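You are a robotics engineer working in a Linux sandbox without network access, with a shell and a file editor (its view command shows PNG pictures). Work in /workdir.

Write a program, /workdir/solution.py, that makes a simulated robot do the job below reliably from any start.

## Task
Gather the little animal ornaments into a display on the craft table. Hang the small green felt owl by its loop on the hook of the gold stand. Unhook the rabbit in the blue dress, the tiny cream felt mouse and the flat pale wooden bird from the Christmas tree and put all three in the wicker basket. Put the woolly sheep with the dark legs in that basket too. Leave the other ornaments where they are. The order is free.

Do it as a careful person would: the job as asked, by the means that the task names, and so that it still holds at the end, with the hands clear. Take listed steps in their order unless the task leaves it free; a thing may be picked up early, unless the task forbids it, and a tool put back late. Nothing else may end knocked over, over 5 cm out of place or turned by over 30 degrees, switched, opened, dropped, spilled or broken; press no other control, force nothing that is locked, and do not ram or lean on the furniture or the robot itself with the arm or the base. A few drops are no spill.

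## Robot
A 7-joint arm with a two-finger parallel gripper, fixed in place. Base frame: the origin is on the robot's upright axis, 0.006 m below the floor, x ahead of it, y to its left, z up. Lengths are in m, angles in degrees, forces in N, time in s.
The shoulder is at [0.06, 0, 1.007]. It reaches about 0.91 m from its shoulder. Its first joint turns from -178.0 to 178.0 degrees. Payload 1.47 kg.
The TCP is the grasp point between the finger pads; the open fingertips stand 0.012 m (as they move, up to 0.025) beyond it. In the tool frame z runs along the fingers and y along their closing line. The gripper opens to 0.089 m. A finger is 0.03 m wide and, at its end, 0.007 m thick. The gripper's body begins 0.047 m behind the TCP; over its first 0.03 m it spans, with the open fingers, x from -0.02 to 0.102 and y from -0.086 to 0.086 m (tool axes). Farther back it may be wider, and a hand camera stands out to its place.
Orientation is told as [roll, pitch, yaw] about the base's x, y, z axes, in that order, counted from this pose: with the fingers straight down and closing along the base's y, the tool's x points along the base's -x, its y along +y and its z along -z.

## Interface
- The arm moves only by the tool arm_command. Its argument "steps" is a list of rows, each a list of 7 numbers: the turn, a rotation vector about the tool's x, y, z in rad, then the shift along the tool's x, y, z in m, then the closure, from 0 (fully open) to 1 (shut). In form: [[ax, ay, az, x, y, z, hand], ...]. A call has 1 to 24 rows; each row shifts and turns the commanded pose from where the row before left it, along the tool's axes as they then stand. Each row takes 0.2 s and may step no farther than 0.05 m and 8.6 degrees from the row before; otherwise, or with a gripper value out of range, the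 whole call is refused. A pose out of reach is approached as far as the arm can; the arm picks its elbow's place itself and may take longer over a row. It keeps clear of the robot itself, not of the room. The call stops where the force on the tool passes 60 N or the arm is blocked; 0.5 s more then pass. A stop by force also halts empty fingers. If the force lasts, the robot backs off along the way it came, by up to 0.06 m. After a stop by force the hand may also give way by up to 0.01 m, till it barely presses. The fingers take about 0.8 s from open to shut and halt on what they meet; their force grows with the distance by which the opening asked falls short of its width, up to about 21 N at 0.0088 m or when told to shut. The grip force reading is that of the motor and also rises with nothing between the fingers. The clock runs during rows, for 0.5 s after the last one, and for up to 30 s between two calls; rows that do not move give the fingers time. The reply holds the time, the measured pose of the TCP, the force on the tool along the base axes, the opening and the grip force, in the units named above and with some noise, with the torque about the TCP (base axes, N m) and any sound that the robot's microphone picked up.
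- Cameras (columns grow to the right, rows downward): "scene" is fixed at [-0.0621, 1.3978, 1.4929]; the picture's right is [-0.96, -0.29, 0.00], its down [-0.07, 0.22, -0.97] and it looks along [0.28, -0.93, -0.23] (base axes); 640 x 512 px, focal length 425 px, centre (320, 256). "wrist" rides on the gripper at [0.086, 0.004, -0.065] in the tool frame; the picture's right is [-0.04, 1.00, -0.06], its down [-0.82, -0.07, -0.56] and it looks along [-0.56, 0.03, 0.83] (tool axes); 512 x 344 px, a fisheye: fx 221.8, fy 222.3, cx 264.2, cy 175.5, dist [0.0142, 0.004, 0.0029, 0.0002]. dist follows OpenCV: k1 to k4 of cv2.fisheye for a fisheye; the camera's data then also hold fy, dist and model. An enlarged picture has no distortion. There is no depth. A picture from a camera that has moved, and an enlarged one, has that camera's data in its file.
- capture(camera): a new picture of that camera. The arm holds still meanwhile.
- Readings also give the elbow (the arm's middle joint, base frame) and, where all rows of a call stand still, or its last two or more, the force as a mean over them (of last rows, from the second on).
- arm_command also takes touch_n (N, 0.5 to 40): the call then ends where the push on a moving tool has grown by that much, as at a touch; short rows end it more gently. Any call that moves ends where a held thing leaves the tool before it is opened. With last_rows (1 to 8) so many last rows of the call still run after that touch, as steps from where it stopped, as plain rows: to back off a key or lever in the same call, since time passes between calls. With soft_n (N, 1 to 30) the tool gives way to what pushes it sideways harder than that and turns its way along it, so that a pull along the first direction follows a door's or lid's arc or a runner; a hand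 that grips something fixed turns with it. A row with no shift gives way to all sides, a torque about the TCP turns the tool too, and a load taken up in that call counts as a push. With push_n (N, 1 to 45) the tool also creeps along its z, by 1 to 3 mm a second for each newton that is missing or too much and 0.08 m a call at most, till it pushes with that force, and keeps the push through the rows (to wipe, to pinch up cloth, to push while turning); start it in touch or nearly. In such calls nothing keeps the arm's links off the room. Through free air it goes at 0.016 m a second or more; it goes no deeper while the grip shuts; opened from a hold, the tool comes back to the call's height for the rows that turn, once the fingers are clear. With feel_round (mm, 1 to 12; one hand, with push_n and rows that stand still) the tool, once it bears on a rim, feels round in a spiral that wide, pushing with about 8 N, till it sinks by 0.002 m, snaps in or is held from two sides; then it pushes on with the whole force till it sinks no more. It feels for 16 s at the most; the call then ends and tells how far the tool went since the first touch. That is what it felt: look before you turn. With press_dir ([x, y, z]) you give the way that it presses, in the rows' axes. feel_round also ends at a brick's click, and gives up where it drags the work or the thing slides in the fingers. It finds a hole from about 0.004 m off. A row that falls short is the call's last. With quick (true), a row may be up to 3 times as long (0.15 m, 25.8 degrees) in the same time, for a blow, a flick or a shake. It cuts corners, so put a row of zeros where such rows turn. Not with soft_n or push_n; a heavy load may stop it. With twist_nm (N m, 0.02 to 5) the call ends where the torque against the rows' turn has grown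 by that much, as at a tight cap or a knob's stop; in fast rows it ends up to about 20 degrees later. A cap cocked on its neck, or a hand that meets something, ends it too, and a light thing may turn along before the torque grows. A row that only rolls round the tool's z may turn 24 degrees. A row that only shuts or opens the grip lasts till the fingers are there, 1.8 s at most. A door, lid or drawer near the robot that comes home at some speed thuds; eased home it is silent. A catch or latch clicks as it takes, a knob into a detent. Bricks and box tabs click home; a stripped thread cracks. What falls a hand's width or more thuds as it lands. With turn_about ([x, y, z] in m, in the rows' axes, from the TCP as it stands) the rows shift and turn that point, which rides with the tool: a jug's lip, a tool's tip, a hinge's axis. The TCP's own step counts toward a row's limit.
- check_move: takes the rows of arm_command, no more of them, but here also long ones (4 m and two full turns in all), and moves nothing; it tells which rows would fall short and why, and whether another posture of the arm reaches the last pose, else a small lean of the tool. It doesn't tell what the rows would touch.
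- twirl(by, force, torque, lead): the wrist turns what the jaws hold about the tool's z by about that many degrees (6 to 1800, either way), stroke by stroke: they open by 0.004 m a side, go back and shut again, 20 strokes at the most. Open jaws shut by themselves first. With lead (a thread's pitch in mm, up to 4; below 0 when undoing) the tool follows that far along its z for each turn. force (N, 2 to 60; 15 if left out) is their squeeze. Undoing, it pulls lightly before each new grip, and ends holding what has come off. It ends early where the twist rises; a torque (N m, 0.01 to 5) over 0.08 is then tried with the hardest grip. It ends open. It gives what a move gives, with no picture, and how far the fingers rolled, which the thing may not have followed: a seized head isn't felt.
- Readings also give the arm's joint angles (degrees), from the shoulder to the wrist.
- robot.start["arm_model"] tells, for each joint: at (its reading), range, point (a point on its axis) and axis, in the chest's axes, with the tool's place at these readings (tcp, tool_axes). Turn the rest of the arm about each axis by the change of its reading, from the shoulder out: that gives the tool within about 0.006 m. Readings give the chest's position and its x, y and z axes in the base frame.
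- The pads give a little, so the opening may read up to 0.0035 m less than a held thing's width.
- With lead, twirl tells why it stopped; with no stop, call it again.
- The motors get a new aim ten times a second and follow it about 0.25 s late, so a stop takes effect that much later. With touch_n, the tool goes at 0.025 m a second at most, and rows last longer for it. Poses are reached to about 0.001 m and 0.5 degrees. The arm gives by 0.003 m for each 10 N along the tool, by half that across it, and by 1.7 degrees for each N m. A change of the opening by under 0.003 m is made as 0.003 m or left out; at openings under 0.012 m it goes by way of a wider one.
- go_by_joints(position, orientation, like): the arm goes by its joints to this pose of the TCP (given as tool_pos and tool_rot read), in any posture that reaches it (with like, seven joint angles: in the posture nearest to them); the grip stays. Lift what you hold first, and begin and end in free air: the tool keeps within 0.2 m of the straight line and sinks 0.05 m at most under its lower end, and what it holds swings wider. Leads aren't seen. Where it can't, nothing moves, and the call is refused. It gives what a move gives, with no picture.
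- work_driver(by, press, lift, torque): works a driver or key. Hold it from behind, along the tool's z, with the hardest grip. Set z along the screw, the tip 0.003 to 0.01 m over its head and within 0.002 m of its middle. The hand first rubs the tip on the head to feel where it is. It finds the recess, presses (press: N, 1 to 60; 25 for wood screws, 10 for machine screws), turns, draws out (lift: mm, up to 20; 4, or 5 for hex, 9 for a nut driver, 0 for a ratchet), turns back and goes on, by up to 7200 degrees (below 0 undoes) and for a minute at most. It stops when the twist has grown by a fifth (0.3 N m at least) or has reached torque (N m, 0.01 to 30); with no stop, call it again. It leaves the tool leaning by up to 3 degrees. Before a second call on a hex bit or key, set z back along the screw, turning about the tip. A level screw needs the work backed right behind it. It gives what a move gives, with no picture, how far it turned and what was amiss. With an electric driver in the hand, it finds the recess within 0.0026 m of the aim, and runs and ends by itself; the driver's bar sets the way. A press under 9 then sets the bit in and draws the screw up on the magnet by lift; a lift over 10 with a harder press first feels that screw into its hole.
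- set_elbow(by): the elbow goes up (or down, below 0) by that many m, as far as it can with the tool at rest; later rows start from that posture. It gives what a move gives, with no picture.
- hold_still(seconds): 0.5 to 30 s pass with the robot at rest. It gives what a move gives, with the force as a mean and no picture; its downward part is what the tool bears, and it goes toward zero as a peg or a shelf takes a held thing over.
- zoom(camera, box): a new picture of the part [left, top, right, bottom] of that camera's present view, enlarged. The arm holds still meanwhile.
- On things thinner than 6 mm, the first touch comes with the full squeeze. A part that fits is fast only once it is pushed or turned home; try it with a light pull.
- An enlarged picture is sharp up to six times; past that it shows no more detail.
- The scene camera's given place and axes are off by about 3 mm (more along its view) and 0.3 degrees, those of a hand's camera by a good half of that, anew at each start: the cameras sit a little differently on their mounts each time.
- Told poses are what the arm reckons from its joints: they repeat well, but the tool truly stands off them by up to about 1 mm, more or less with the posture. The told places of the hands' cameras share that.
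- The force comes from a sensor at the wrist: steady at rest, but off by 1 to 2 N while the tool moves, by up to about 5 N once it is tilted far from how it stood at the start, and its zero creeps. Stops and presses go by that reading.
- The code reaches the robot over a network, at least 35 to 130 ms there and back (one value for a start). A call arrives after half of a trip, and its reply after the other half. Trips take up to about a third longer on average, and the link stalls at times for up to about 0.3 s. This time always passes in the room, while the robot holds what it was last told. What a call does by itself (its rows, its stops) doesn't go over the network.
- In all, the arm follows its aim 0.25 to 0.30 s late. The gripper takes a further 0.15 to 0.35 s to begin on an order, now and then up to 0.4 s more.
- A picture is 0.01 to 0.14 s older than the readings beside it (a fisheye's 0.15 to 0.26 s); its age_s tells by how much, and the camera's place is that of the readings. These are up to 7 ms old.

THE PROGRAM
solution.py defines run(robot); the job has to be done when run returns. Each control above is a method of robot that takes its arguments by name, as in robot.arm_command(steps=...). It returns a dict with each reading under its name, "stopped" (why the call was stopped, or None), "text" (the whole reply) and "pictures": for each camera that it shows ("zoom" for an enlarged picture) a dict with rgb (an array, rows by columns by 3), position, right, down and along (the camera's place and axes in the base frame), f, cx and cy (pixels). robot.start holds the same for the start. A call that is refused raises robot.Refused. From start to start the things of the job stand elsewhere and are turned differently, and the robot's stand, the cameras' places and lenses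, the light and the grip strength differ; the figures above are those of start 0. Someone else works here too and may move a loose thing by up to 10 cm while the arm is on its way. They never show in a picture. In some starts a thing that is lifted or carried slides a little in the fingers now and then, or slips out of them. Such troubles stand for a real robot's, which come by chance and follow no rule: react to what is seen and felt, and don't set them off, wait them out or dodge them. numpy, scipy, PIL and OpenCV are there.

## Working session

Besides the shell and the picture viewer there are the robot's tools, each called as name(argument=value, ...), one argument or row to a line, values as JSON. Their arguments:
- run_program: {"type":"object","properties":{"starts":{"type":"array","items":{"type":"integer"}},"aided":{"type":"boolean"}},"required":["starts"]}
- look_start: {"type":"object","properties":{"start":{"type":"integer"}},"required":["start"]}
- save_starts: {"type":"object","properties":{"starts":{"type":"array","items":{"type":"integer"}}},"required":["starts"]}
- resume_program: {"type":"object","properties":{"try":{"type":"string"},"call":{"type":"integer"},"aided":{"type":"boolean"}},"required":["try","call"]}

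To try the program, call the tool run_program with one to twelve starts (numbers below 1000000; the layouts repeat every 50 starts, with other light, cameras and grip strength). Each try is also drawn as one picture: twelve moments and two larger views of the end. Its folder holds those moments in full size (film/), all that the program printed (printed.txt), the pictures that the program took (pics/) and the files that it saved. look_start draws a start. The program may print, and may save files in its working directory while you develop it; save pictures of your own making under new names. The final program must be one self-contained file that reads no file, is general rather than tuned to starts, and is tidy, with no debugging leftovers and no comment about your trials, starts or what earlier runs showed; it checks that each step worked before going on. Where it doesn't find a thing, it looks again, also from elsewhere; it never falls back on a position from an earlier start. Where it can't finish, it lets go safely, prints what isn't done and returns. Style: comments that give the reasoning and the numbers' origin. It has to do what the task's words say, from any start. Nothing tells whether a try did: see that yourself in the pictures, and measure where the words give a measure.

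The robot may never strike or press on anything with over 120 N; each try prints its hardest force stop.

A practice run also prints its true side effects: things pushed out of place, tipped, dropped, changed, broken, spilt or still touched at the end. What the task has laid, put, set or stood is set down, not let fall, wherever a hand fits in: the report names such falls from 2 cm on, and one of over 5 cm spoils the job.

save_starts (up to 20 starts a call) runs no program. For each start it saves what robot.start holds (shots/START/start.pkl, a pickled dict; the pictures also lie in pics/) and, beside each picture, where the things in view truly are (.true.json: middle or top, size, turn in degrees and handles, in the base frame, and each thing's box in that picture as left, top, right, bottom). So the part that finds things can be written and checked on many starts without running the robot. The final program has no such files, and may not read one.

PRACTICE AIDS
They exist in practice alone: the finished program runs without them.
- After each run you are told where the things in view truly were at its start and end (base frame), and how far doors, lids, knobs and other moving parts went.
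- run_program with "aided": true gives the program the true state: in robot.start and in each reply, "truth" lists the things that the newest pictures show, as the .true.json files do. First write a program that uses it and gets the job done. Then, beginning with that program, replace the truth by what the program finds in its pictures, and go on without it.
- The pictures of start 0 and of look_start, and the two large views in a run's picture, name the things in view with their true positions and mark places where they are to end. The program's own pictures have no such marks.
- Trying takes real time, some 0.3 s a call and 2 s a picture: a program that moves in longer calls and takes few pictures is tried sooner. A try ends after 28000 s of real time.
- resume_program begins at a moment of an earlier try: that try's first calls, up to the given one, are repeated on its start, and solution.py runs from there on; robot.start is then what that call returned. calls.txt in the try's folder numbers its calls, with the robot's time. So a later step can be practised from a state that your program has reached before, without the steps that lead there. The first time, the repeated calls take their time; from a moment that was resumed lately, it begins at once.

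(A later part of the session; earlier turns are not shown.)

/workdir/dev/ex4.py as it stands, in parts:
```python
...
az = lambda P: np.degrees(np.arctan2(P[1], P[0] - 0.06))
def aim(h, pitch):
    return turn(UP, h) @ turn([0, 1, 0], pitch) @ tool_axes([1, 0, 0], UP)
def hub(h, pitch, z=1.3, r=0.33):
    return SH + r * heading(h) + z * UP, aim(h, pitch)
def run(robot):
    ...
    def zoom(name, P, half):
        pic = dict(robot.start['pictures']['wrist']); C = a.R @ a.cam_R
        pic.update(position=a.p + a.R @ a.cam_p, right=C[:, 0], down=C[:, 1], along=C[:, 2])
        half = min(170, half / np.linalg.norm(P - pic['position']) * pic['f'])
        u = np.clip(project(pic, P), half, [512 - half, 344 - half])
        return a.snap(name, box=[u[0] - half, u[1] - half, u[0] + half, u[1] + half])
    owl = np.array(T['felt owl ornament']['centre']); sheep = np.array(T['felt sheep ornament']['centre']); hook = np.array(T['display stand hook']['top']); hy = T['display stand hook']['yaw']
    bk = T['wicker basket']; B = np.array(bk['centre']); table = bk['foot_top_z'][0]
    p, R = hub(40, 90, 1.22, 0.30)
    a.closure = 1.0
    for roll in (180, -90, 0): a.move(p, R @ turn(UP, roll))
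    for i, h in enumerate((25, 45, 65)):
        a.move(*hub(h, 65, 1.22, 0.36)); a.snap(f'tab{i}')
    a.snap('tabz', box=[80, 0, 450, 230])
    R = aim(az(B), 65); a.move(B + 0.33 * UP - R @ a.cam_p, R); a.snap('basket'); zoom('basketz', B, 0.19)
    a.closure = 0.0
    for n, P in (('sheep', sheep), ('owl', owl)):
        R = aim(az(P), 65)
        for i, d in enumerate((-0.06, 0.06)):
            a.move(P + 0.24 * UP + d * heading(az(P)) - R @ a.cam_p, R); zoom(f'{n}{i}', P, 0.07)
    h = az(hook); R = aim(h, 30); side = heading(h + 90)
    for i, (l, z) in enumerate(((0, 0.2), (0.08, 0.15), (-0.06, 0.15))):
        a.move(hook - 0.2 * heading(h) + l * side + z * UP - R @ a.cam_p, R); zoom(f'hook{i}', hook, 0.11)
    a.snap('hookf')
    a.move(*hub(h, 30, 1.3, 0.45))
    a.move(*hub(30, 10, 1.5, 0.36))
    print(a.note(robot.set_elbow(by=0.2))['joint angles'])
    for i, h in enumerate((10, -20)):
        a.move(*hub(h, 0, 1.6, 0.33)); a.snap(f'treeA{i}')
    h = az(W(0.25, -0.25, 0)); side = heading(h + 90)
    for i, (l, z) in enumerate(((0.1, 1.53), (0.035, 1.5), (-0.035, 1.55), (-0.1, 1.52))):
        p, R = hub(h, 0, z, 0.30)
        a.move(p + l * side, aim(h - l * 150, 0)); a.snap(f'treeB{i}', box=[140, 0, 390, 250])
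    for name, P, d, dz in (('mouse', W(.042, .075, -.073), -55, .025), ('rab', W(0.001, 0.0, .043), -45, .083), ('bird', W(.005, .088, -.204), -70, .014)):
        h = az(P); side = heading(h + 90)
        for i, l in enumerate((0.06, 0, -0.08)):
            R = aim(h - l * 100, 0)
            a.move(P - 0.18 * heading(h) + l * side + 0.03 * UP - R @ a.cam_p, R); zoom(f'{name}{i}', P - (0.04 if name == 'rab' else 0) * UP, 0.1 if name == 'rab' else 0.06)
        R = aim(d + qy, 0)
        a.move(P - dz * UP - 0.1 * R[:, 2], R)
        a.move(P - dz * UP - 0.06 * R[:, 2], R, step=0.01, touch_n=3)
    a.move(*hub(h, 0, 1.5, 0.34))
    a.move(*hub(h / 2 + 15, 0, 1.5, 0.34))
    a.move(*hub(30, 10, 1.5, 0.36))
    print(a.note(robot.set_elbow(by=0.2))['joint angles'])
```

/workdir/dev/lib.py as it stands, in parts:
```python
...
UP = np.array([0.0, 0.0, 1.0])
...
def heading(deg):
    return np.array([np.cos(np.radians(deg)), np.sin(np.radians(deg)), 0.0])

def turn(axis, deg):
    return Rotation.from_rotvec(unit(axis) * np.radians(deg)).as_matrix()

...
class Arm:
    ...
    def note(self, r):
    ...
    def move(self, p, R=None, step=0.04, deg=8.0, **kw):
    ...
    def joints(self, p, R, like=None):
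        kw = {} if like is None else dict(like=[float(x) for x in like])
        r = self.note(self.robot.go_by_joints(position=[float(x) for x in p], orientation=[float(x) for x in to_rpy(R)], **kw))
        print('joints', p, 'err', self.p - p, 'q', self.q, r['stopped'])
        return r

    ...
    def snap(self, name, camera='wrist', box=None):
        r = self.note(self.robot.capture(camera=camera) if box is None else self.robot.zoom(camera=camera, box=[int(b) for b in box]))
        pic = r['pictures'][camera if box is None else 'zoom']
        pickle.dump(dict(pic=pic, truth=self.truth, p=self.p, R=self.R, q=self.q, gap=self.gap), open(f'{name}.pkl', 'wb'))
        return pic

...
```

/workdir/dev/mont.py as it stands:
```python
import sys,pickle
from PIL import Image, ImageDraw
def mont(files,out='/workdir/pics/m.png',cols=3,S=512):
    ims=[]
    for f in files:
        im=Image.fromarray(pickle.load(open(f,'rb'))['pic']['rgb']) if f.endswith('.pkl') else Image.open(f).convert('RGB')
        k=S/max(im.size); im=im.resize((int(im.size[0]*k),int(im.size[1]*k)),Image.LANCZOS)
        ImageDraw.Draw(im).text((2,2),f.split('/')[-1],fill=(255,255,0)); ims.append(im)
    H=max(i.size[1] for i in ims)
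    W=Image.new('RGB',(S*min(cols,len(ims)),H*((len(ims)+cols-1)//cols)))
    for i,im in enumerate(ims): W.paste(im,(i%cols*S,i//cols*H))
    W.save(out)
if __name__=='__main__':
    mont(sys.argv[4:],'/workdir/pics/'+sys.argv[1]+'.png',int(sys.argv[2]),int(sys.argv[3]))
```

run_program(
  starts=[3,5,10,19],
  aided=true,
)

```text
start 3: the program ran to its end; ended at 77 s after 71 calls; force stops 0; side effects: none; picture: runs/007_start3/film.png
truly, at the start (base frame, m): felt owl ornament middle [0.527, 0.017, 0.773], turned 3.0 degrees; display stand hook top [0.719, 0.054, 1.061], turned -158.0 degrees; wooden bird ornament middle [0.265, -0.476, 1.39], turned -87.0 degrees; wicker basket middle [0.461, 0.336, 0.807], turned -65.0 degrees; felt rabbit ornament middle [0.268, -0.561, 1.589], turned -87.0 degrees; felt mouse ornament middle [0.303, -0.487, 1.517], turned -87.0 degrees; felt sheep ornament middle [0.405, -0.018, 0.771], turned 5.0 degrees
truly, at the end (base frame, m): felt owl ornament middle [0.527, 0.017, 0.773], turned 3.0 degrees; display stand hook top [0.719, 0.054, 1.061], turned -158.0 degrees; wooden bird ornament middle [0.265, -0.476, 1.39], turned -87.0 degrees; wicker basket middle [0.461, 0.336, 0.807], turned -65.0 degrees; felt rabbit ornament middle [0.268, -0.561, 1.589], turned -87.0 degrees; felt mouse ornament middle [0.303, -0.487, 1.517], turned -87.0 degrees; felt sheep ornament middle [0.405, -0.018, 0.771], turned 5.0 degrees
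truly, parts that move: green fold-out ornament cover turns from 0 (shut) to 355 (open) degrees: -0 at the start, -0 to -0 on the way, -0 at the end; right table drawer slides from 0 (shut) to 320 (open) mm: 0 at the start, 0 to 0 on the way, 0 at the end
[ 89. -65. -77. 139. -84.  63.  52.] F [ 0.7 -0.7  0.3] gap 0.0888
move err 1 q [ 78. -70. -49. 141. -93.  57.  57.] F [ 1.1 -1.1  0.3] gap 0.0888
move err 1 q [  86.  -62.  -53.  145. -102.   57.   74.] F [ 1.1 -0.8  0.6] gap 0.0888
move err 0 q [ 71. -77. -59. 145. -99.  49.  50.] F [ 0.9 -1.1  0.2] gap 0.0888
move err 1 q [ 80. -60. -34. 121. -73.  67.  46.] F [ 1.3 -0.6  0.5] gap 0.0888
move err 1 q [ 93. -53. -17. 105. -67.  61.  39.] F [ 1.3 -1.1  0.3] gap 0.0888
[49.0, -46.3, -7.7, 109.2, -23.9, 37.9, 16.0]
move err 1 q [ 35. -42.  -8.  94. -30.  40.  18.] F [ 1.3 -0.9  0.8] gap 0.0888
move err 1 q [ 16. -43. -11.  93. -42.  44.  25.] F [ 1.3 -1.2  0.5] gap 0.0888
move err 1 q [-22. -43.   8. 104. -69.  64.  58.] F [ 0.7 -0.5  0.4] gap 0.0888
move err 1 q [-14. -57.  -5. 116. -68.  53.  50.] F [ 0.8 -0.7  0.3] gap 0.0888
move err 1 q [ -2. -60. -14. 105. -60.  52.  30.] F [ 0.9 -1.2  0.6] gap 0.0888
move err 1 q [  7. -73. -20. 107. -56.  53.  16.] F [ 1.3 -0.7  0.4] gap 0.0888
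move err 1 q [-13. -44. -20. 116. -84.  41.  64.] F [ 1.1 -0.9  0.2] gap 0.0888
move err 2 q [ -8. -52. -29. 117. -82.  34.  54.] F [ 1.2 -0.9  0.6] gap 0.0888
move err 1 q [  1. -62. -38. 115. -72.  31.  31.] F [ 0.7 -0.8  0. ] gap 0.0888
move err 1 q [  6. -54. -36. 107. -70.  33.  33.] F [ 0.9 -1.   0.2] gap 0.0888
move err 1 q [ 10. -49. -41. 102. -70.  30.  34.] F [ 1.  -0.5  0.3] gap 0.0888
move err 0 q [  2. -27. -35.  83. -75.  46.  48.] F [ 0.9 -0.7  0.1] gap 0.0888
move err 1 q [  6. -35. -40.  85. -70.  40.  37.] F [ 0.9 -0.9 -0.2] gap 0.0888
move err 1 q [ 13. -45. -44.  82. -62.  40.  19.] F [ 0.9 -0.9 -0.1] gap 0.0888
move err 1 q [ 30. -55. -45.  79. -54.  44.   1.] F [ 1.6 -1.   0.2] gap 0.0888
move err 1 q [ 36. -52. -50.  74. -54.  41.   0.] F [ 1.  -0.9  0.2] gap 0.0888
move err 1 q [ -21.  -57.  -20.  141. -101.   39.   83.] F [ 1.  -0.6  0.1] gap 0.0888
move err 1 q [ -20.  -64.  -31.  140. -101.   28.   71.] F [ 1.1 -0.5  0.2] gap 0.0888
move err 1 q [-18. -72. -44. 138. -87.  18.  43.] F [ 1.  -0.7  0.3] gap 0.0888
move err 1 q [-19. -57. -28. 132. -92.  29.  66.] F [ 0.9 -0.2 -0.2] gap 0.0888
move err 1 q [-16. -51. -33. 126. -97.  26.  70.] F [ 0.8 -0.7  0.1] gap 0.0888
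move err 1 q [-14. -58. -15. 115. -70.  46.  44.] F [ 0.7 -0.5  0.4] gap 0.0888
move err 0 q [ 14. -54. -13. 117. -51.  33.  35.] F [ 0.8 -0.7  0.7] gap 0.0888
move err 1 q [ 52. -46.  -8. 109. -27.  39.  18.] F [ 1.4 -0.6  0.6] gap 0.0888
[51.7, -46.6, -8.5, 108.9, -26.8, 39.2, 17.7]

start 5: the program ran to its end; ended at 83 s after 71 calls; force stops 0; side effects: none; picture: runs/007_start5/film.png
truly, at the start (base frame, m): felt owl ornament middle [0.531, -0.006, 0.78], turned -1.0 degrees; display stand hook top [0.76, 0.032, 1.069], turned 161.0 degrees; wicker basket middle [0.487, 0.367, 0.813], turned -86.0 degrees; felt rabbit ornament middle [0.227, -0.562, 1.596], turned -92.0 degrees; felt sheep ornament middle [0.406, -0.031, 0.779], turned 1.0 degrees
truly, at the end (base frame, m): felt owl ornament middle [0.531, -0.006, 0.78], turned -1.0 degrees; display stand hook top [0.76, 0.032, 1.069], turned 161.0 degrees; wooden bird ornament middle [0.232, -0.477, 1.397], turned -92.0 degrees; wicker basket middle [0.487, 0.367, 0.813], turned -86.0 degrees; felt rabbit ornament middle [0.227, -0.562, 1.596], turned -92.0 degrees; felt sheep ornament middle [0.406, -0.031, 0.779], turned 1.0 degrees
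truly, parts that move: green fold-out ornament cover turns from 0 (shut) to 355 (open) degrees: -0 at the start, -0 to -0 on the way, -0 at the end; right table drawer slides from 0 (shut) to 320 (open) mm: 0 at the start, 0 to 0 on the way, 0 at the end; brown fold-out ornament cover turns from 0 (shut) to 355 (open) degrees: 354.8 at the start, 354.8 to 354.8 on the way, 354.8 at the end
9
move err 1 q [ 48. -12. -50. 142. -21.  21.  15.] F [-0.8  0.2 -0.2] gap 0.0889
move err 1 q [ 30. -28. -28. 137. -45.  11.  34.] F [-0.4  0.4 -0.6] gap 0.0889
move err 1 q [ 14. -21.  -8. 138. -65.   5.  64.] F [-0.2  0.6 -1. ] gap 0.0889
move err 1 q [ 32. -26. -42. 141. -49.   0.  30.] F [-0.2  0.  -0.8] gap 0.0889
move err 1 q [ 39. -43. -23. 124. -39.  40.  27.] F [-0.3  0.7 -0.8] gap 0.0889
move err 1 q [ 54. -47. -10. 109. -29.  40.  19.] F [-0.7  0.6 -0.7] gap 0.0889
[54.3, -46.7, -9.6, 108.6, -29.4, 39.8, 19.4]
move err 2 q [ 41. -42. -10.  94. -38.  42.  23.] F [-1.   0.5 -1.2] gap 0.0889
move err 2 q [ 24. -44. -12.  93. -50.  47.  29.] F [-1.   0.1 -1.1] gap 0.0889
move err 1 q [-16. -42.   5. 103. -75.  71.  60.] F [ 0.1 -0.5 -0.4] gap 0.0889
move err 1 q [ -9. -58.  -6. 116. -75.  60.  52.] F [-0.5 -0.3 -0.1] gap 0.0889
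move err 1 q [  2. -62. -14. 104. -68.  58.  33.] F [-0.8 -0.4 -0.5] gap 0.0889
move err 1 q [  8. -75. -18. 107. -63.  58.  19.] F [-0.4 -0.3 -1. ] gap 0.0889
move err 2 q [ -4. -47. -21. 113. -88.  52.  62.] F [ 0.   0.1 -0.3] gap 0.0889
move err 1 q [ -2. -56. -27. 115. -86.  44.  52.] F [-0.3 -0.1 -0.7] gap 0.0889
move err 1 q [  5. -67. -33. 113. -78.  42.  33.] F [ 0.2 -0.5 -0.5] gap 0.0889
move err 2 q [  9. -58. -33. 107. -78.  42.  36.] F [-0.1 -0.2 -0.6] gap 0.0889
move err 1 q [ 13. -54. -38. 102. -80.  38.  38.] F [ 0.   0.  -0.7] gap 0.0889
move err 0 q [  8. -30. -35.  80. -80.  54.  46.] F [-0.1 -0.1 -0.5] gap 0.0889
move err 0 q [ 11. -38. -37.  81. -78.  50.  38.] F [-0.5 -0.8 -0.5] gap 0.0889
move err 1 q [ 17. -49. -38.  79. -73.  50.  21.] F [-0.1 -0.4 -0.4] gap 0.0889
move err 1 q [ 30. -58. -39.  79. -63.  49.   6.] F [-0.2  0.  -0.3] gap 0.0889
move err 1 q [ 35. -55. -45.  74. -64.  46.   6.] F [-0.1  0.2 -0.9] gap 0.0889
move err 1 q [-14. -61. -19. 139. -99.  50.  77.] F [-0.1  0.  -0.3] gap 0.0889
move err 1 q [-13. -71. -29. 140. -99.  41.  65.] F [-0.2 -0.3 -0.7] gap 0.0889
move err 1 q [-11. -82. -39. 138. -88.  34.  40.] F [-0.2 -0.3 -0.6] gap 0.0889
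move err 1 q [-11. -64. -27. 132. -96.  43.  64.] F [ 0.  -0.4 -0.4] gap 0.0889
move err 1 q [  -8.  -58.  -32.  128. -101.   40.   68.] F [ 0.  -0.3 -0.8] gap 0.0889
move err 1 q [ -8. -60. -16. 114. -77.  54.  46.] F [-0.1 -0.6 -0.6] gap 0.0889
move err 1 q [ 21. -56. -14. 116. -60.  38.  40.] F [-0.5  0.1 -0.4] gap 0.0889
move err 2 q [ 58. -47. -11. 108. -33.  41.  22.] F [-0.5  1.1 -1.1] gap 0.0889
[38.9, -45.8, -3.8, 109.7, -10.7, 36.3, 7.0]

start 10: the program ran to its end; ended at 44 s after 75 calls; force stops 0; side effects: none; picture: runs/007_start10/film.png
truly, at the start (base frame, m): felt owl ornament middle [0.41, 0.587, 0.781], turned 50.0 degrees; display stand hook top [0.491, 0.744, 1.069], turned -114.0 degrees; wooden bird ornament middle [0.592, 0.059, 1.398], turned -40.0 degrees; wicker basket middle [0.181, 0.68, 0.816], turned -14.0 degrees; felt rabbit ornament middle [0.656, 0.003, 1.597], turned -40.0 degrees; felt mouse ornament middle [0.626, 0.079, 1.525], turned -40.0 degrees; felt sheep ornament middle [0.352, 0.473, 0.779], turned 52.0 degrees; large lace bow middle [0.511, -0.051, 1.133], turned -40.0 degrees; large ribbon bow middle [0.54, -0.128, 1.246], turned -40.0 degrees; pink paper honeycomb drop middle [0.577, -0.117, 1.071], turned -40.0 degrees; knitted skate ornament middle [0.608, -0.17, 1.332], turned -40.0 degrees; white paper honeycomb drop middle [0.569, -0.229, 1.056], turned -40.0 degrees; large bead garland middle [0.733, -0.123, 1.23]
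truly, at the end (base frame, m): felt owl ornament middle [0.41, 0.587, 0.781], turned 50.0 degrees; display stand hook top [0.491, 0.744, 1.069], turned -114.0 degrees; wooden bird ornament middle [0.592, 0.059, 1.398], turned -40.0 degrees; wicker basket middle [0.181, 0.68, 0.816], turned -14.0 degrees; felt rabbit ornament middle [0.656, 0.003, 1.597], turned -40.0 degrees; felt mouse ornament middle [0.626, 0.079, 1.525], turned -40.0 degrees; felt sheep ornament middle [0.352, 0.473, 0.779], turned 52.0 degrees; large lace bow middle [0.511, -0.051, 1.133], turned -40.0 degrees; large ribbon bow middle [0.54, -0.128, 1.246], turned -40.0 degrees
, approached as far as the arm can: row 1 (row 1: the arm would meet the robot's body; short by 0.01 m and 3.0 degrees)"]
   EXTRA ["out of reach, approached as far as the arm can: row 1 (row 1: the arm would meet the robot's body; short by 0.01 m and 3.0 degrees)"]
   EXTRA ["out of reach, approached as far as the arm can: row 1 (row 1: the arm would meet the robot's body; short by 0.01 m and 3.0 degrees)"]
move err 496 q [-97. -74.  21.  88.  53. 155. 175.] F [ 0.  -0.1  0.2] gap 0.0889
   EXTRA ["out of reach, approached as far as the arm can: row 1 (row 1: the arm would meet the robot's body; short by 0.012 m and 8.0 degrees)"]
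move err 237 q [-97. -74.  21.  88.  53. 155. 175.] F [ 0.3 -0.1  0.1] gap 0.0889
   EXTRA ["out of reach, approached as far as the arm can: row 1 (row 1: the arm would meet the robot's body; short by 0.014 m and 8.0 degrees)"]
move err 267 q [-97. -74.  21.  88.  53. 155. 175.] F [ 0.  -0.1  0.1] gap 0.0889
   EXTRA ["out of reach, approached as far as the arm can: row 1 (row 1: the arm would meet the robot's body; short by 0.017 m and 8.0 degrees)"]
move err 316 q [-97. -74.  21.  88.  53. 155. 175.] F [0.1 0.  0.1] gap 0.0889
   EXTRA ["out of reach, approached as far as the arm can: row 1 (row 1: the arm would meet the robot's body; short by 0.013 m and 8.0 degrees)"]
move err 279 q [-97. -74.  21.  88.  53. 155. 175.] F [-0.2  0.   0. ] gap 0.0889
   EXTRA ["out of reach, approached as far as the arm can: row 1 (row 1: the arm would meet the robot's body; short by 0.01 m and 5.0 degrees)"]
   EXTRA ["out of reach, approached as far as the arm can: row 1 (row 1: the arm would meet the robot's body; short by 0.01 m and 5.0 degrees)"]
move err 313 q [-97. -74.  21.  88.  53. 155. 175.] F [ 0.1 -0.1  0.1] gap 0.0889
   EXTRA ["out of reach, approached as far as the arm can: row 1 (row 1: the arm would meet the robot's body; short by 0.018 m and 8.0 degrees)"]
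move err 337 q [-97. -74.  21.  88.  53. 155. 175.] F [0.  0.  0.1] gap 0.0889
   EXTRA ["out of reach, approached as far as the arm can: row 1 (row 1: the arm would meet the robot's body; short by 0.017 m and 8.0 degrees)"]
move err 307 q [-97. -74.  21.  88.  53. 155. 175.] F [-0.1  0.   0.1] gap 0.0889
   EXTRA ["out of reach, approached as far as the arm can: row 1 (row 1: the arm would meet the robot's body; short by 0.017 m and 8.0 degrees)"]
move err 292 q [-97. -74.  21.  88.  53. 155. 175.] F [0.  0.  0.2] gap 0.0889
[-97.0, -73.5, 20.8, 88.3, 53.3, 154.6, 175.2]

start 19: the program ran to its end; ended at 77 s after 71 calls; force stops 0; side effects: none; picture: runs/007_start19/film.png
truly, at the start (base frame, m): felt owl ornament middle [0.334, 0.381, 0.778], turned 47.0 degrees; display stand hook top [0.444, 0.563, 1.067], turned -120.0 degrees; wooden bird ornament middle [0.476, -0.156, 1.396], turned -45.0 degrees; wicker basket middle [0.019, 0.642, 0.812], turned 55.0 degrees; felt rabbit ornament middle [0.535, -0.218, 1.595], turned -45.0 degrees; felt mouse ornament middle [0.512, -0.139, 1.522], turned -45.0 degrees; felt sheep ornament middle [0.27, 0.276, 0.777], turned 49.0 degrees; large lace bow middle [0.386, -0.259, 1.131], turned -45.0 degrees; teal paper honeycomb ball middle [0.638, 0.065, 1.308], turned -45.0 degrees; large ribbon bow middle [0.41, -0.338, 1.244], turned -45.0 degrees; pink paper honeycomb drop middle [0.447, -0.33, 1.069], turned -45.0 degrees; bauble middle [0.648, 0.227, 1.048], turned -45.0 degrees
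truly, at the end (base frame, m): felt owl ornament middle [0.334, 0.381, 0.778], turned 47.0 degrees; display stand hook top [0.444, 0.563, 1.067], turned -120.0 degrees; wooden bird ornament middle [0.476, -0.156, 1.396], turned -45.0 degrees; wicker basket middle [0.019, 0.642, 0.812], turned 55.0 degrees; felt rabbit ornament middle [0.535, -0.218, 1.595], turned -45.0 degrees; felt mouse ornament middle [0.512, -0.139, 1.522], turned -45.0 degrees; felt sheep ornament middle [0.27, 0.276, 0.777], turned 49.0 degrees; teal paper honeycomb ball middle [0.638, 0.065, 1.308], turned -45.0 degrees; mint bauble middle [0.597, -0.099, 1.59], turned -45.0 degrees
truly, parts that move: green fold-out ornament cover turns from 0 (shut) to 355 (open) degrees: -0 at the start, -0 to -0 on the way, -0 at the end; brown fold-out ornament cover turns from 0 (shut) to 355 (open) degrees: 354.8 at the start, 354.8 to 354.8 on the way, 354.8 at the end
p 0.0889
move err 1 q [108. -13. -56. 143. -26.  21.  19.] F [-0.1  0.  -0.3] gap 0.0889
move err 1 q [ 86. -33. -31. 140. -53.  13.  39.] F [-0.3  0.2  0. ] gap 0.0889
move err 1 q [ 69. -24. -10. 141. -69.   7.  68.] F [-1.2  0.4  0.2] gap 0.0889
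move err 1 q [ 83. -30. -42. 144. -59.   2.  37.] F [-0.3  0.1  0.1] gap 0.0889
move err 1 q [ 95. -44. -24. 124. -42.  41.  29.] F [-1.4  0.1 -0.3] gap 0.0889
move err 1 q [ 77. -50. -15. 106. -53.  51.  33.] F [-1.9 -0.5 -0.6] gap 0.0889
[41.2, -45.7, -4.7, 109.5, -14.5, 36.5, 9.9]
move err 1 q [ 27. -41.  -6.  95. -21.  37.  13.] F [-2.  -1.7 -1.1] gap 0.0889
move err 1 q [  7. -42.  -9.  94. -33.  40.  20.] F [-2.8 -2.4 -0.7] gap 0.0889
move err 1 q [-12. -49.  16. 107. -41.  45.  45.] F [-3.2 -1.9 -0.7] gap 0.0889
move err 2 q [  2. -57.   0. 120. -41.  34.  35.] F [-2.  -2.7 -1. ] gap 0.0889
move err 2 q [ 19. -56. -14. 108. -33.  38.  15.] F [-2.8 -2.4 -0.7] gap 0.0889
move err 1 q [ 30. -66. -24. 110. -30.  40.   1.] F [-2.7 -1.9 -0.5] gap 0.0889
move err 0 q [ -7. -51.   1. 123. -43.  24.  42.] F [-3.  -1.8 -0.4] gap 0.0889
move err 0 q [  4. -54. -12. 125. -41.  20.  30.] F [-2.5 -2.2 -0.8] gap 0.0889
move err 2 q [ 20. -60. -26. 123. -39.  24.  13.] F [-2.4 -1.9 -1. ] gap 0.0889
move err 2 q [ 17. -51. -19. 117. -38.  23.  20.] F [-2.2 -2.2 -0.4] gap 0.0889
move err 1 q [ 18. -45. -22. 114. -37.  19.  20.] F [-2.6 -1.9 -0.4] gap 0.0889
move err 1 q [ -3. -30.  -4.  91. -44.  36.  36.] F [-2.3 -2.6 -0.7] gap 0.0889
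move err 1 q [  8. -34. -17.  93. -37.  32.  23.] F [-2.3 -2.7 -1. ] gap 0.0889
move err 0 q [ 23. -40. -30.  91. -28.  33.   5.] F [-2.8 -2.6 -0.9] gap 0.0889
move err 2 q [ 40. -46. -37.  93. -21.  33.  -8.] F [-2.2 -2.  -0.9] gap 0.0889
move err 1 q [ 45. -41. -42.  90. -20.  30.  -9.] F [-2.4 -1.8 -0.8] gap 0.0889
move err 1 q [-18. -68.   3. 150. -49.  12.  51.] F [-2.3 -2.5 -0.8] gap 0.0889
move err 1 q [ -9. -69. -13. 152. -51.   8.  38.] F [-2.2 -2.3 -0.7] gap 0.0889
move err 1 q [  9. -77. -32. 149. -50.  15.  17.] F [-2.5 -2.6 -0.5] gap 0.0889
move err 1 q [-12. -62.  -6. 142. -50.  13.  44.] F [-2.7 -2.6 -0.6] gap 0.0889
move err 0 q [-16. -53.  -7. 139. -52.   6.  46.] F [-2.3 -2.5 -0.6] gap 0.0889
move err 1 q [  4. -53. -10. 118. -40.  28.  28.] F [-2.3 -2.5 -0.8] gap 0.0889
move err 1 q [ 23. -53.  -8. 119. -32.  25.  23.] F [-1.7 -2.1 -0.9] gap 0.0889
move err 1 q [ 45. -46.  -6. 109. -18.  37.  12.] F [-1.7 -0.9 -0.4] gap 0.0889
[44.5, -45.9, -5.9, 109.3, -18.5, 37.3, 12.2]
```

```bash
cd /workdir; python3 - <<'E'
import pickle
for s in range(30):
    d=pickle.load(open(f'/workdir/shots/{s}/start.pkl','rb')); print(s,[round(x) for x in d['joint angles']],end='; ')
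E
echo; for s in 3 5 19; do grep -cE "EXTRA|STOP" runs/007_start$s/printed.txt; done; head -11 runs/007_start3/printed.txt | cut -c1-70
cd runs; python3 ../dev/mont.py m 4 400 007_start{3,5,19}/{tab1,basket,hook0,treeA1}.pkl;  python3 ../dev/mont.py m2 4 400 007_start{3,5,19}/{treeB0,treeB3,mouse1,bird2}.pkl
```

```text
0 [52, -35, -21, 100, -13, 113, -151]; 1 [90, -54, -32, 96, -33, 128, -133]; 2 [84, -53, -33, 97, -32, 127, -138]; 3 [82, -22, -48, 85, -17, 109, -149]; 4 [83, -21, -48, 84, -17, 110, -149]; 5 [106, -35, -53, 83, -31, 116, -137]; 6 [77, -46, -32, 98, -27, 121, -140]; 7 [84, -53, -33, 97, -32, 127, -138]; 8 [83, -53, -32, 97, -32, 127, -138]; 9 [77, -47, -32, 98, -27, 122, -141]; 10 [-96, -49, 32, 97, 29, 123, 123]; 11 [77, -48, -32, 98, -28, 122, -142]; 12 [77, -47, -32, 98, -27, 122, -141]; 13 [72, -39, -27, 99, -18, 115, -138]; 14 [71, -39, -27, 99, -18, 115, -139]; 15 [95, -45, -50, 81, -40, 123, -151]; 16 [77, -47, -32, 98, -27, 121, -141]; 17 [106, -35, -53, 83, -31, 116, -137]; 18 [84, -53, -33, 97, -32, 127, -138]; 19 [60, -38, -26, 100, -17, 114, -149]; 20 [89, -54, -32, 96, -33, 127, -134]; 21 [78, -46, -32, 98, -27, 121, -140]; 22 [85, -53, -32, 97, -32, 127, -137]; 23 [104, -37, -53, 83, -33, 118, -140]; 24 [85, -53, -33, 97, -32, 127, -137]; 25 [50, -35, -22, 100, -13, 113, -154]; 26 [104, -37, -53, 83, -32, 117, -139]; 27 [51, -35, -22, 100, -13, 113, -152]; 28 [85, -53, -32, 97, -32, 127, -137]; 29 [56, -38, -26, 100, -18, 114, -152]; 
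0
0
0
move err 1 q [  91.  -33.  -29.   99.  -16.  110. -159.] F [ 0.1 -0.1 
move err 1 q [ 67. -27. -16.  99.  -8. 108. -80.] F [ 0.3 -0.4  0.4] g
move err 1 q [ 46. -26.  -4.  99.  -2. 107.   2.] F [ 0.2 -0.1  0.4] g
move err 1 q [ 40. -38.  -8. 116.  -8.  76.   7.] F [ 0.5 -0.4 -0.1] g
move err 1 q [ 48. -38.  -2. 117.  -2.  75.   2.] F [ 0.7 -0.2  0.5] g
move err 1 q [ 58. -37.   4. 116.   4.  76.  -4.] F [ 0.6 -0.1  0. ] g
move err 1 q [ 45. -20.  -6. 135.  -3.  40.   1.] F [ 0.9 -0.3  0.3] g
move err 0 q [  37. -109.  -45.  181.  -60.   89.   38.] F [ 0.2 -0.3 
move err 1 q [ 61. -76. -63. 161. -79.  69.  51.] F [ 0.5 -0.7  0.4] g
move err 1 q [ 65. -75. -62. 161. -78.  68.  51.] F [ 0.6 -0.7  0.2] g
move err 1 q [ 89. -65. -77. 139. -84.  63.  52.] F [ 0.7 -0.7  0.3] g
```

View /workdir/pics/m.png

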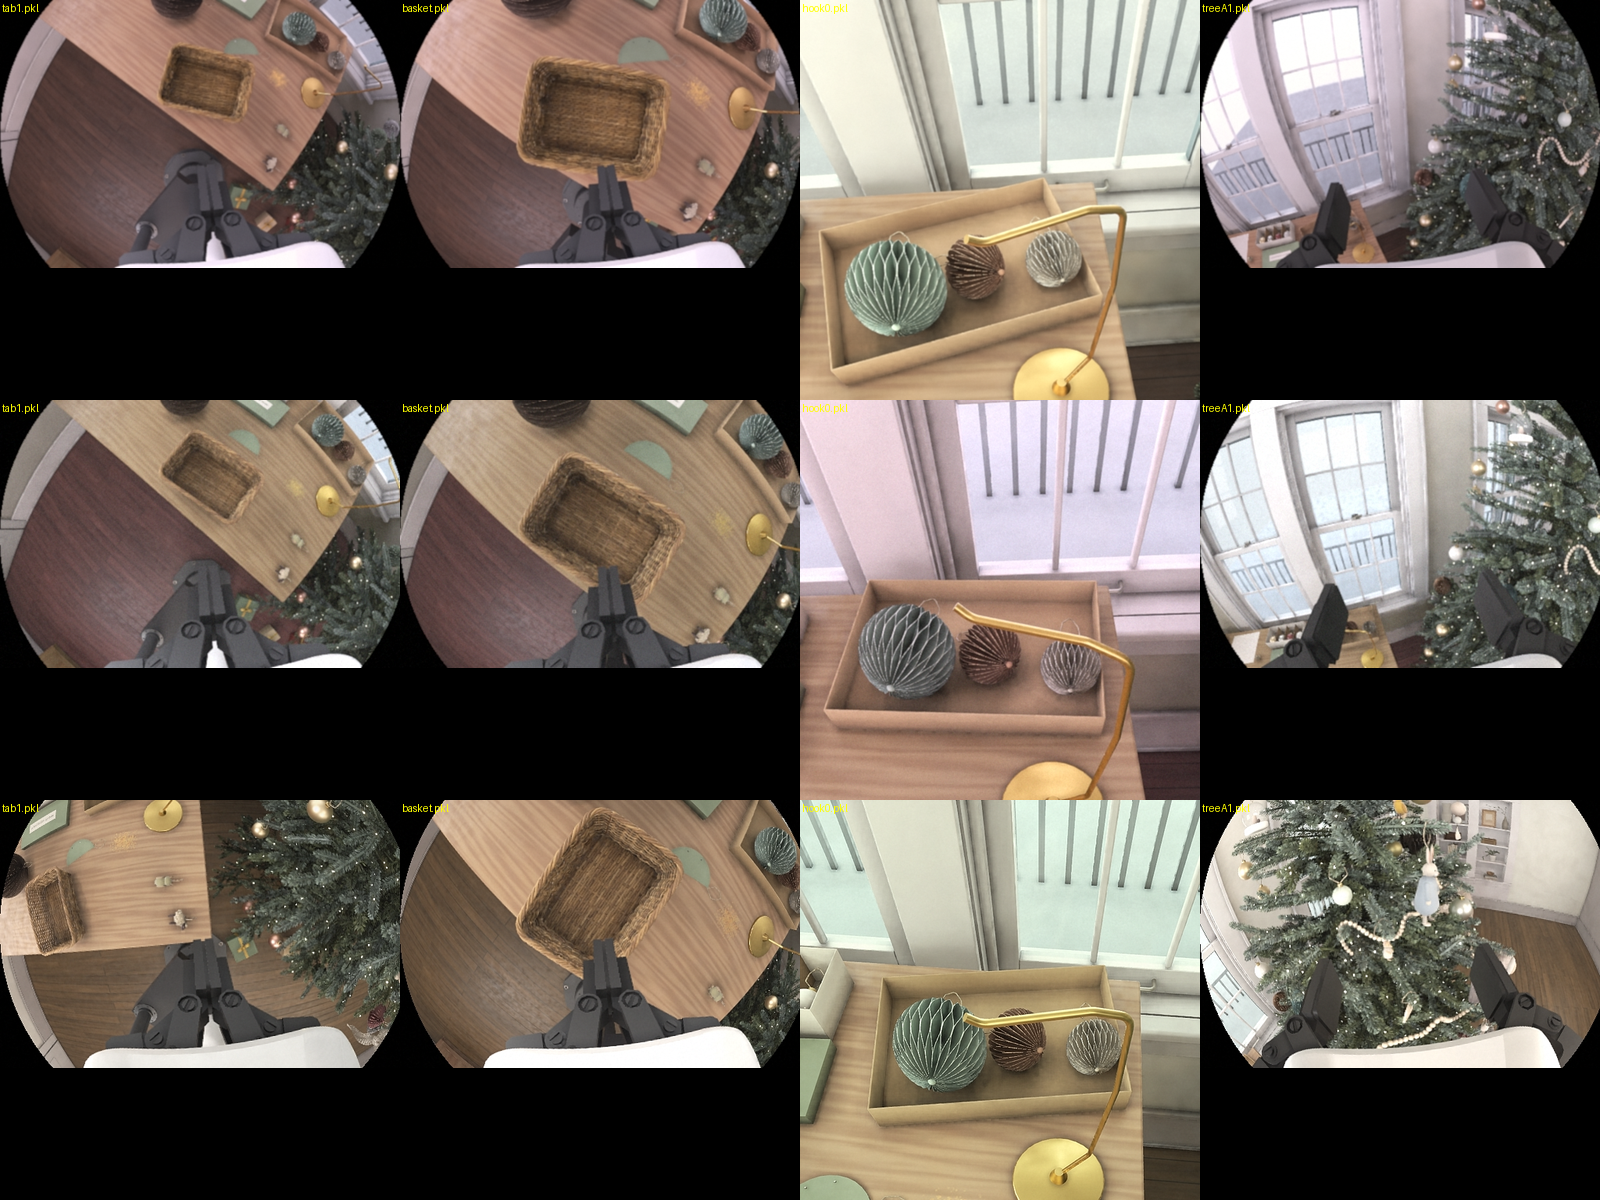

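View /workdir/pics/m2.png

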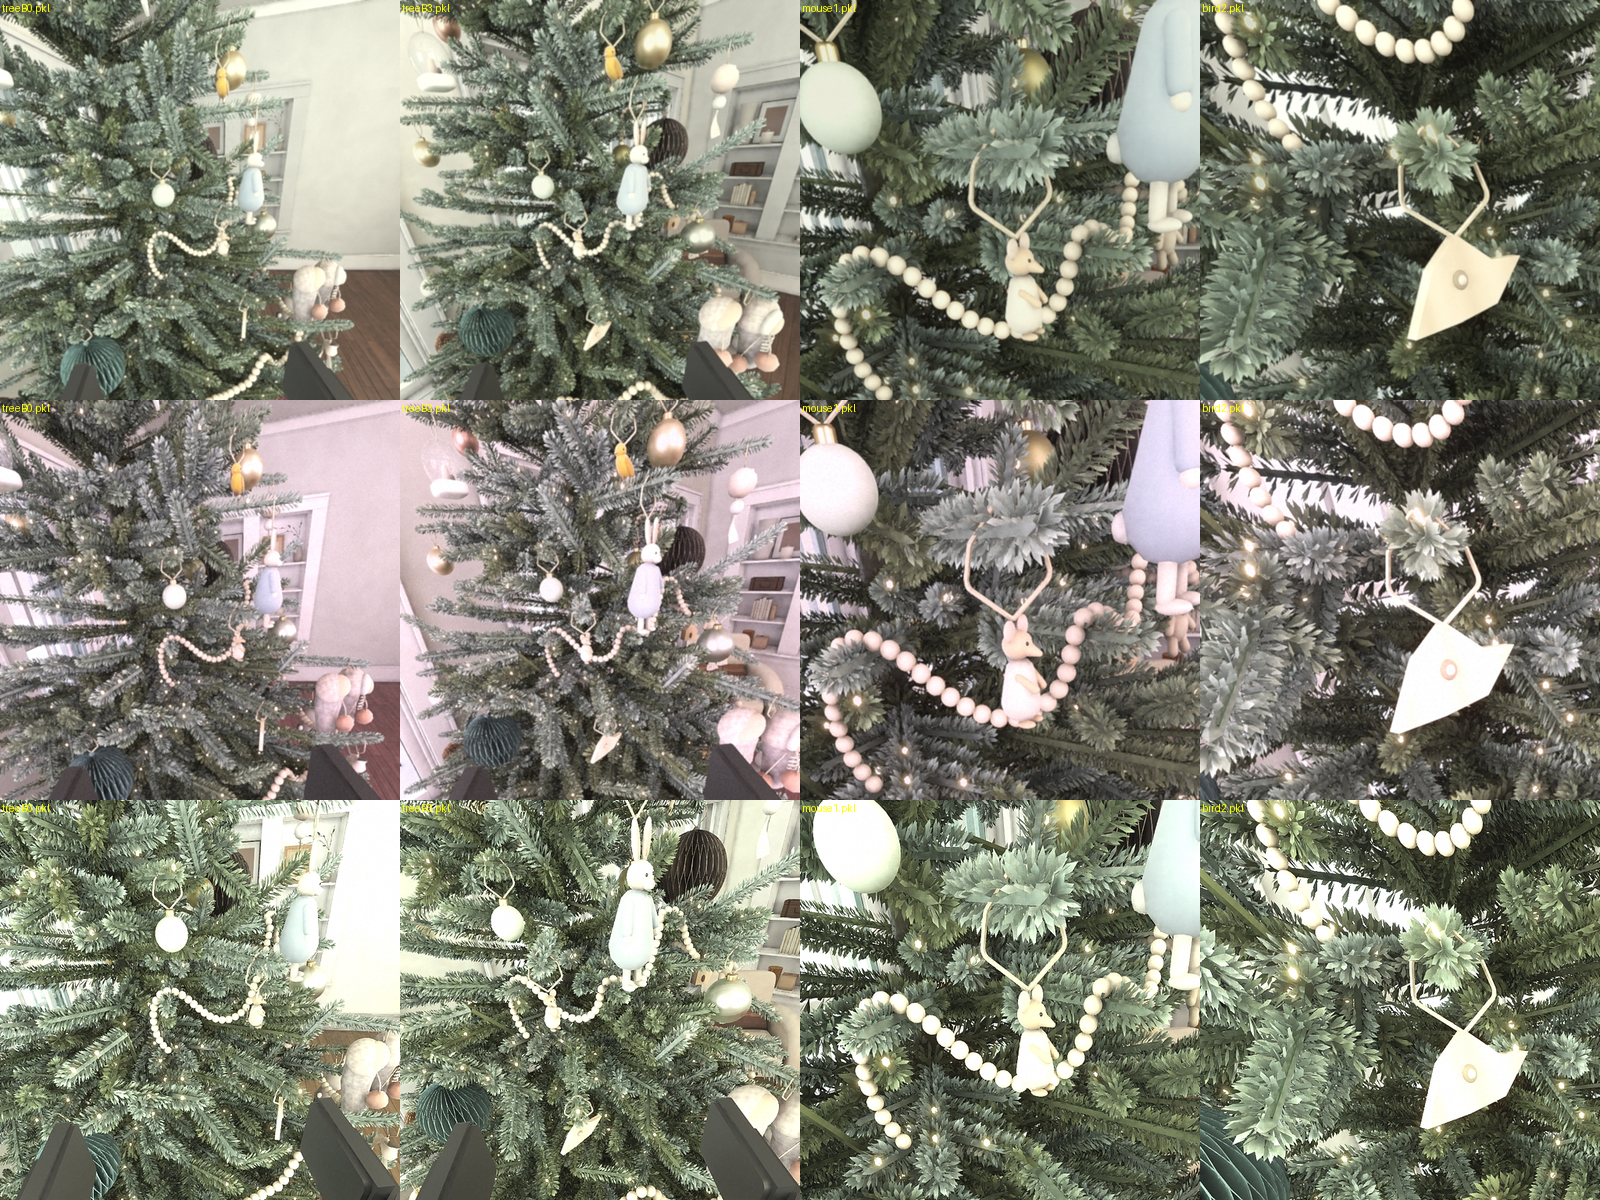

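```bash
cd /workdir/dev && python3 - <<'E'
s=open('ex4.py').read()
s=s.replace("""    p, R = hub(40, 90, 1.22, 0.30)
    a.closure = 1.0
    for roll in (180, -90, 0): a.move(p, R @ turn(UP, roll))
    for i, h in enumerate((25, 45, 65)):""","""    import sys; sys.stdout = open('log.txt', 'w', buffering=1)
    p, R = hub(40, 90, 1.22, 0.42)
    a.closure = 1.0
    a.move(a.p + 0.3 * (p - a.p), a.R @ turn(UP, -np.sign(a.q[6]) * 20))
    a.move(p, a.R @ turn(UP, -np.sign(a.q[6]) * 90))
    a.move(p, R)
    print(a.note(robot.set_elbow(by=0.2))['joint angles'])
    a.joints(p, R, like=[40, -5, 0, 85, 0, 100, 0])
    for i, h in enumerate((20, 45, 70)):""")
s=s.replace("""    a.snap('tabz', box=[80, 0, 450, 230])
""","")
s=s.replace("""        R = aim(az(P), 65)
        for i, d in enumerate((-0.06, 0.06)):
            a.move(P + 0.24 * UP + d * heading(az(P)) - R @ a.cam_p, R); zoom(f'{n}{i}', P, 0.07)""","""        R = aim(az(P), 90)
        for i, (d, l) in enumerate(((0.0, -0.07), (0.0, 0.07), (0.1, 0))):
            a.move(P + 0.22 * UP + d * heading(az(P)) + l * heading(az(P) + 90) - R @ a.cam_p, R); zoom(f'{n}{i}', P, 0.08)""")
s=s.replace("for i, h in enumerate((10, -20)):","for i, h in enumerate((-10, -45)):")
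s=s.replace("((0.1, 1.53), (0.035, 1.5), (-0.035, 1.55), (-0.1, 1.52))","((0.09, 1.52), (0.02, 1.48), (-0.05, 1.55), (-0.12, 1.50))").replace("box=[140, 0, 390, 250]","box=[150, 10, 370, 230]")
s=s.replace("a.move(P - 0.18 * heading(h) + l * side + 0.03 * UP - R @ a.cam_p, R)","a.move(P - 0.18 * heading(h) + l * side + (0.02, 0.07, 0.02)[i] * UP - R @ a.cam_p, R)")
open('ex4.py','w').write(s)
E
cat lib.py ex4.py > ../solution.py
```

```text
(no output)
```

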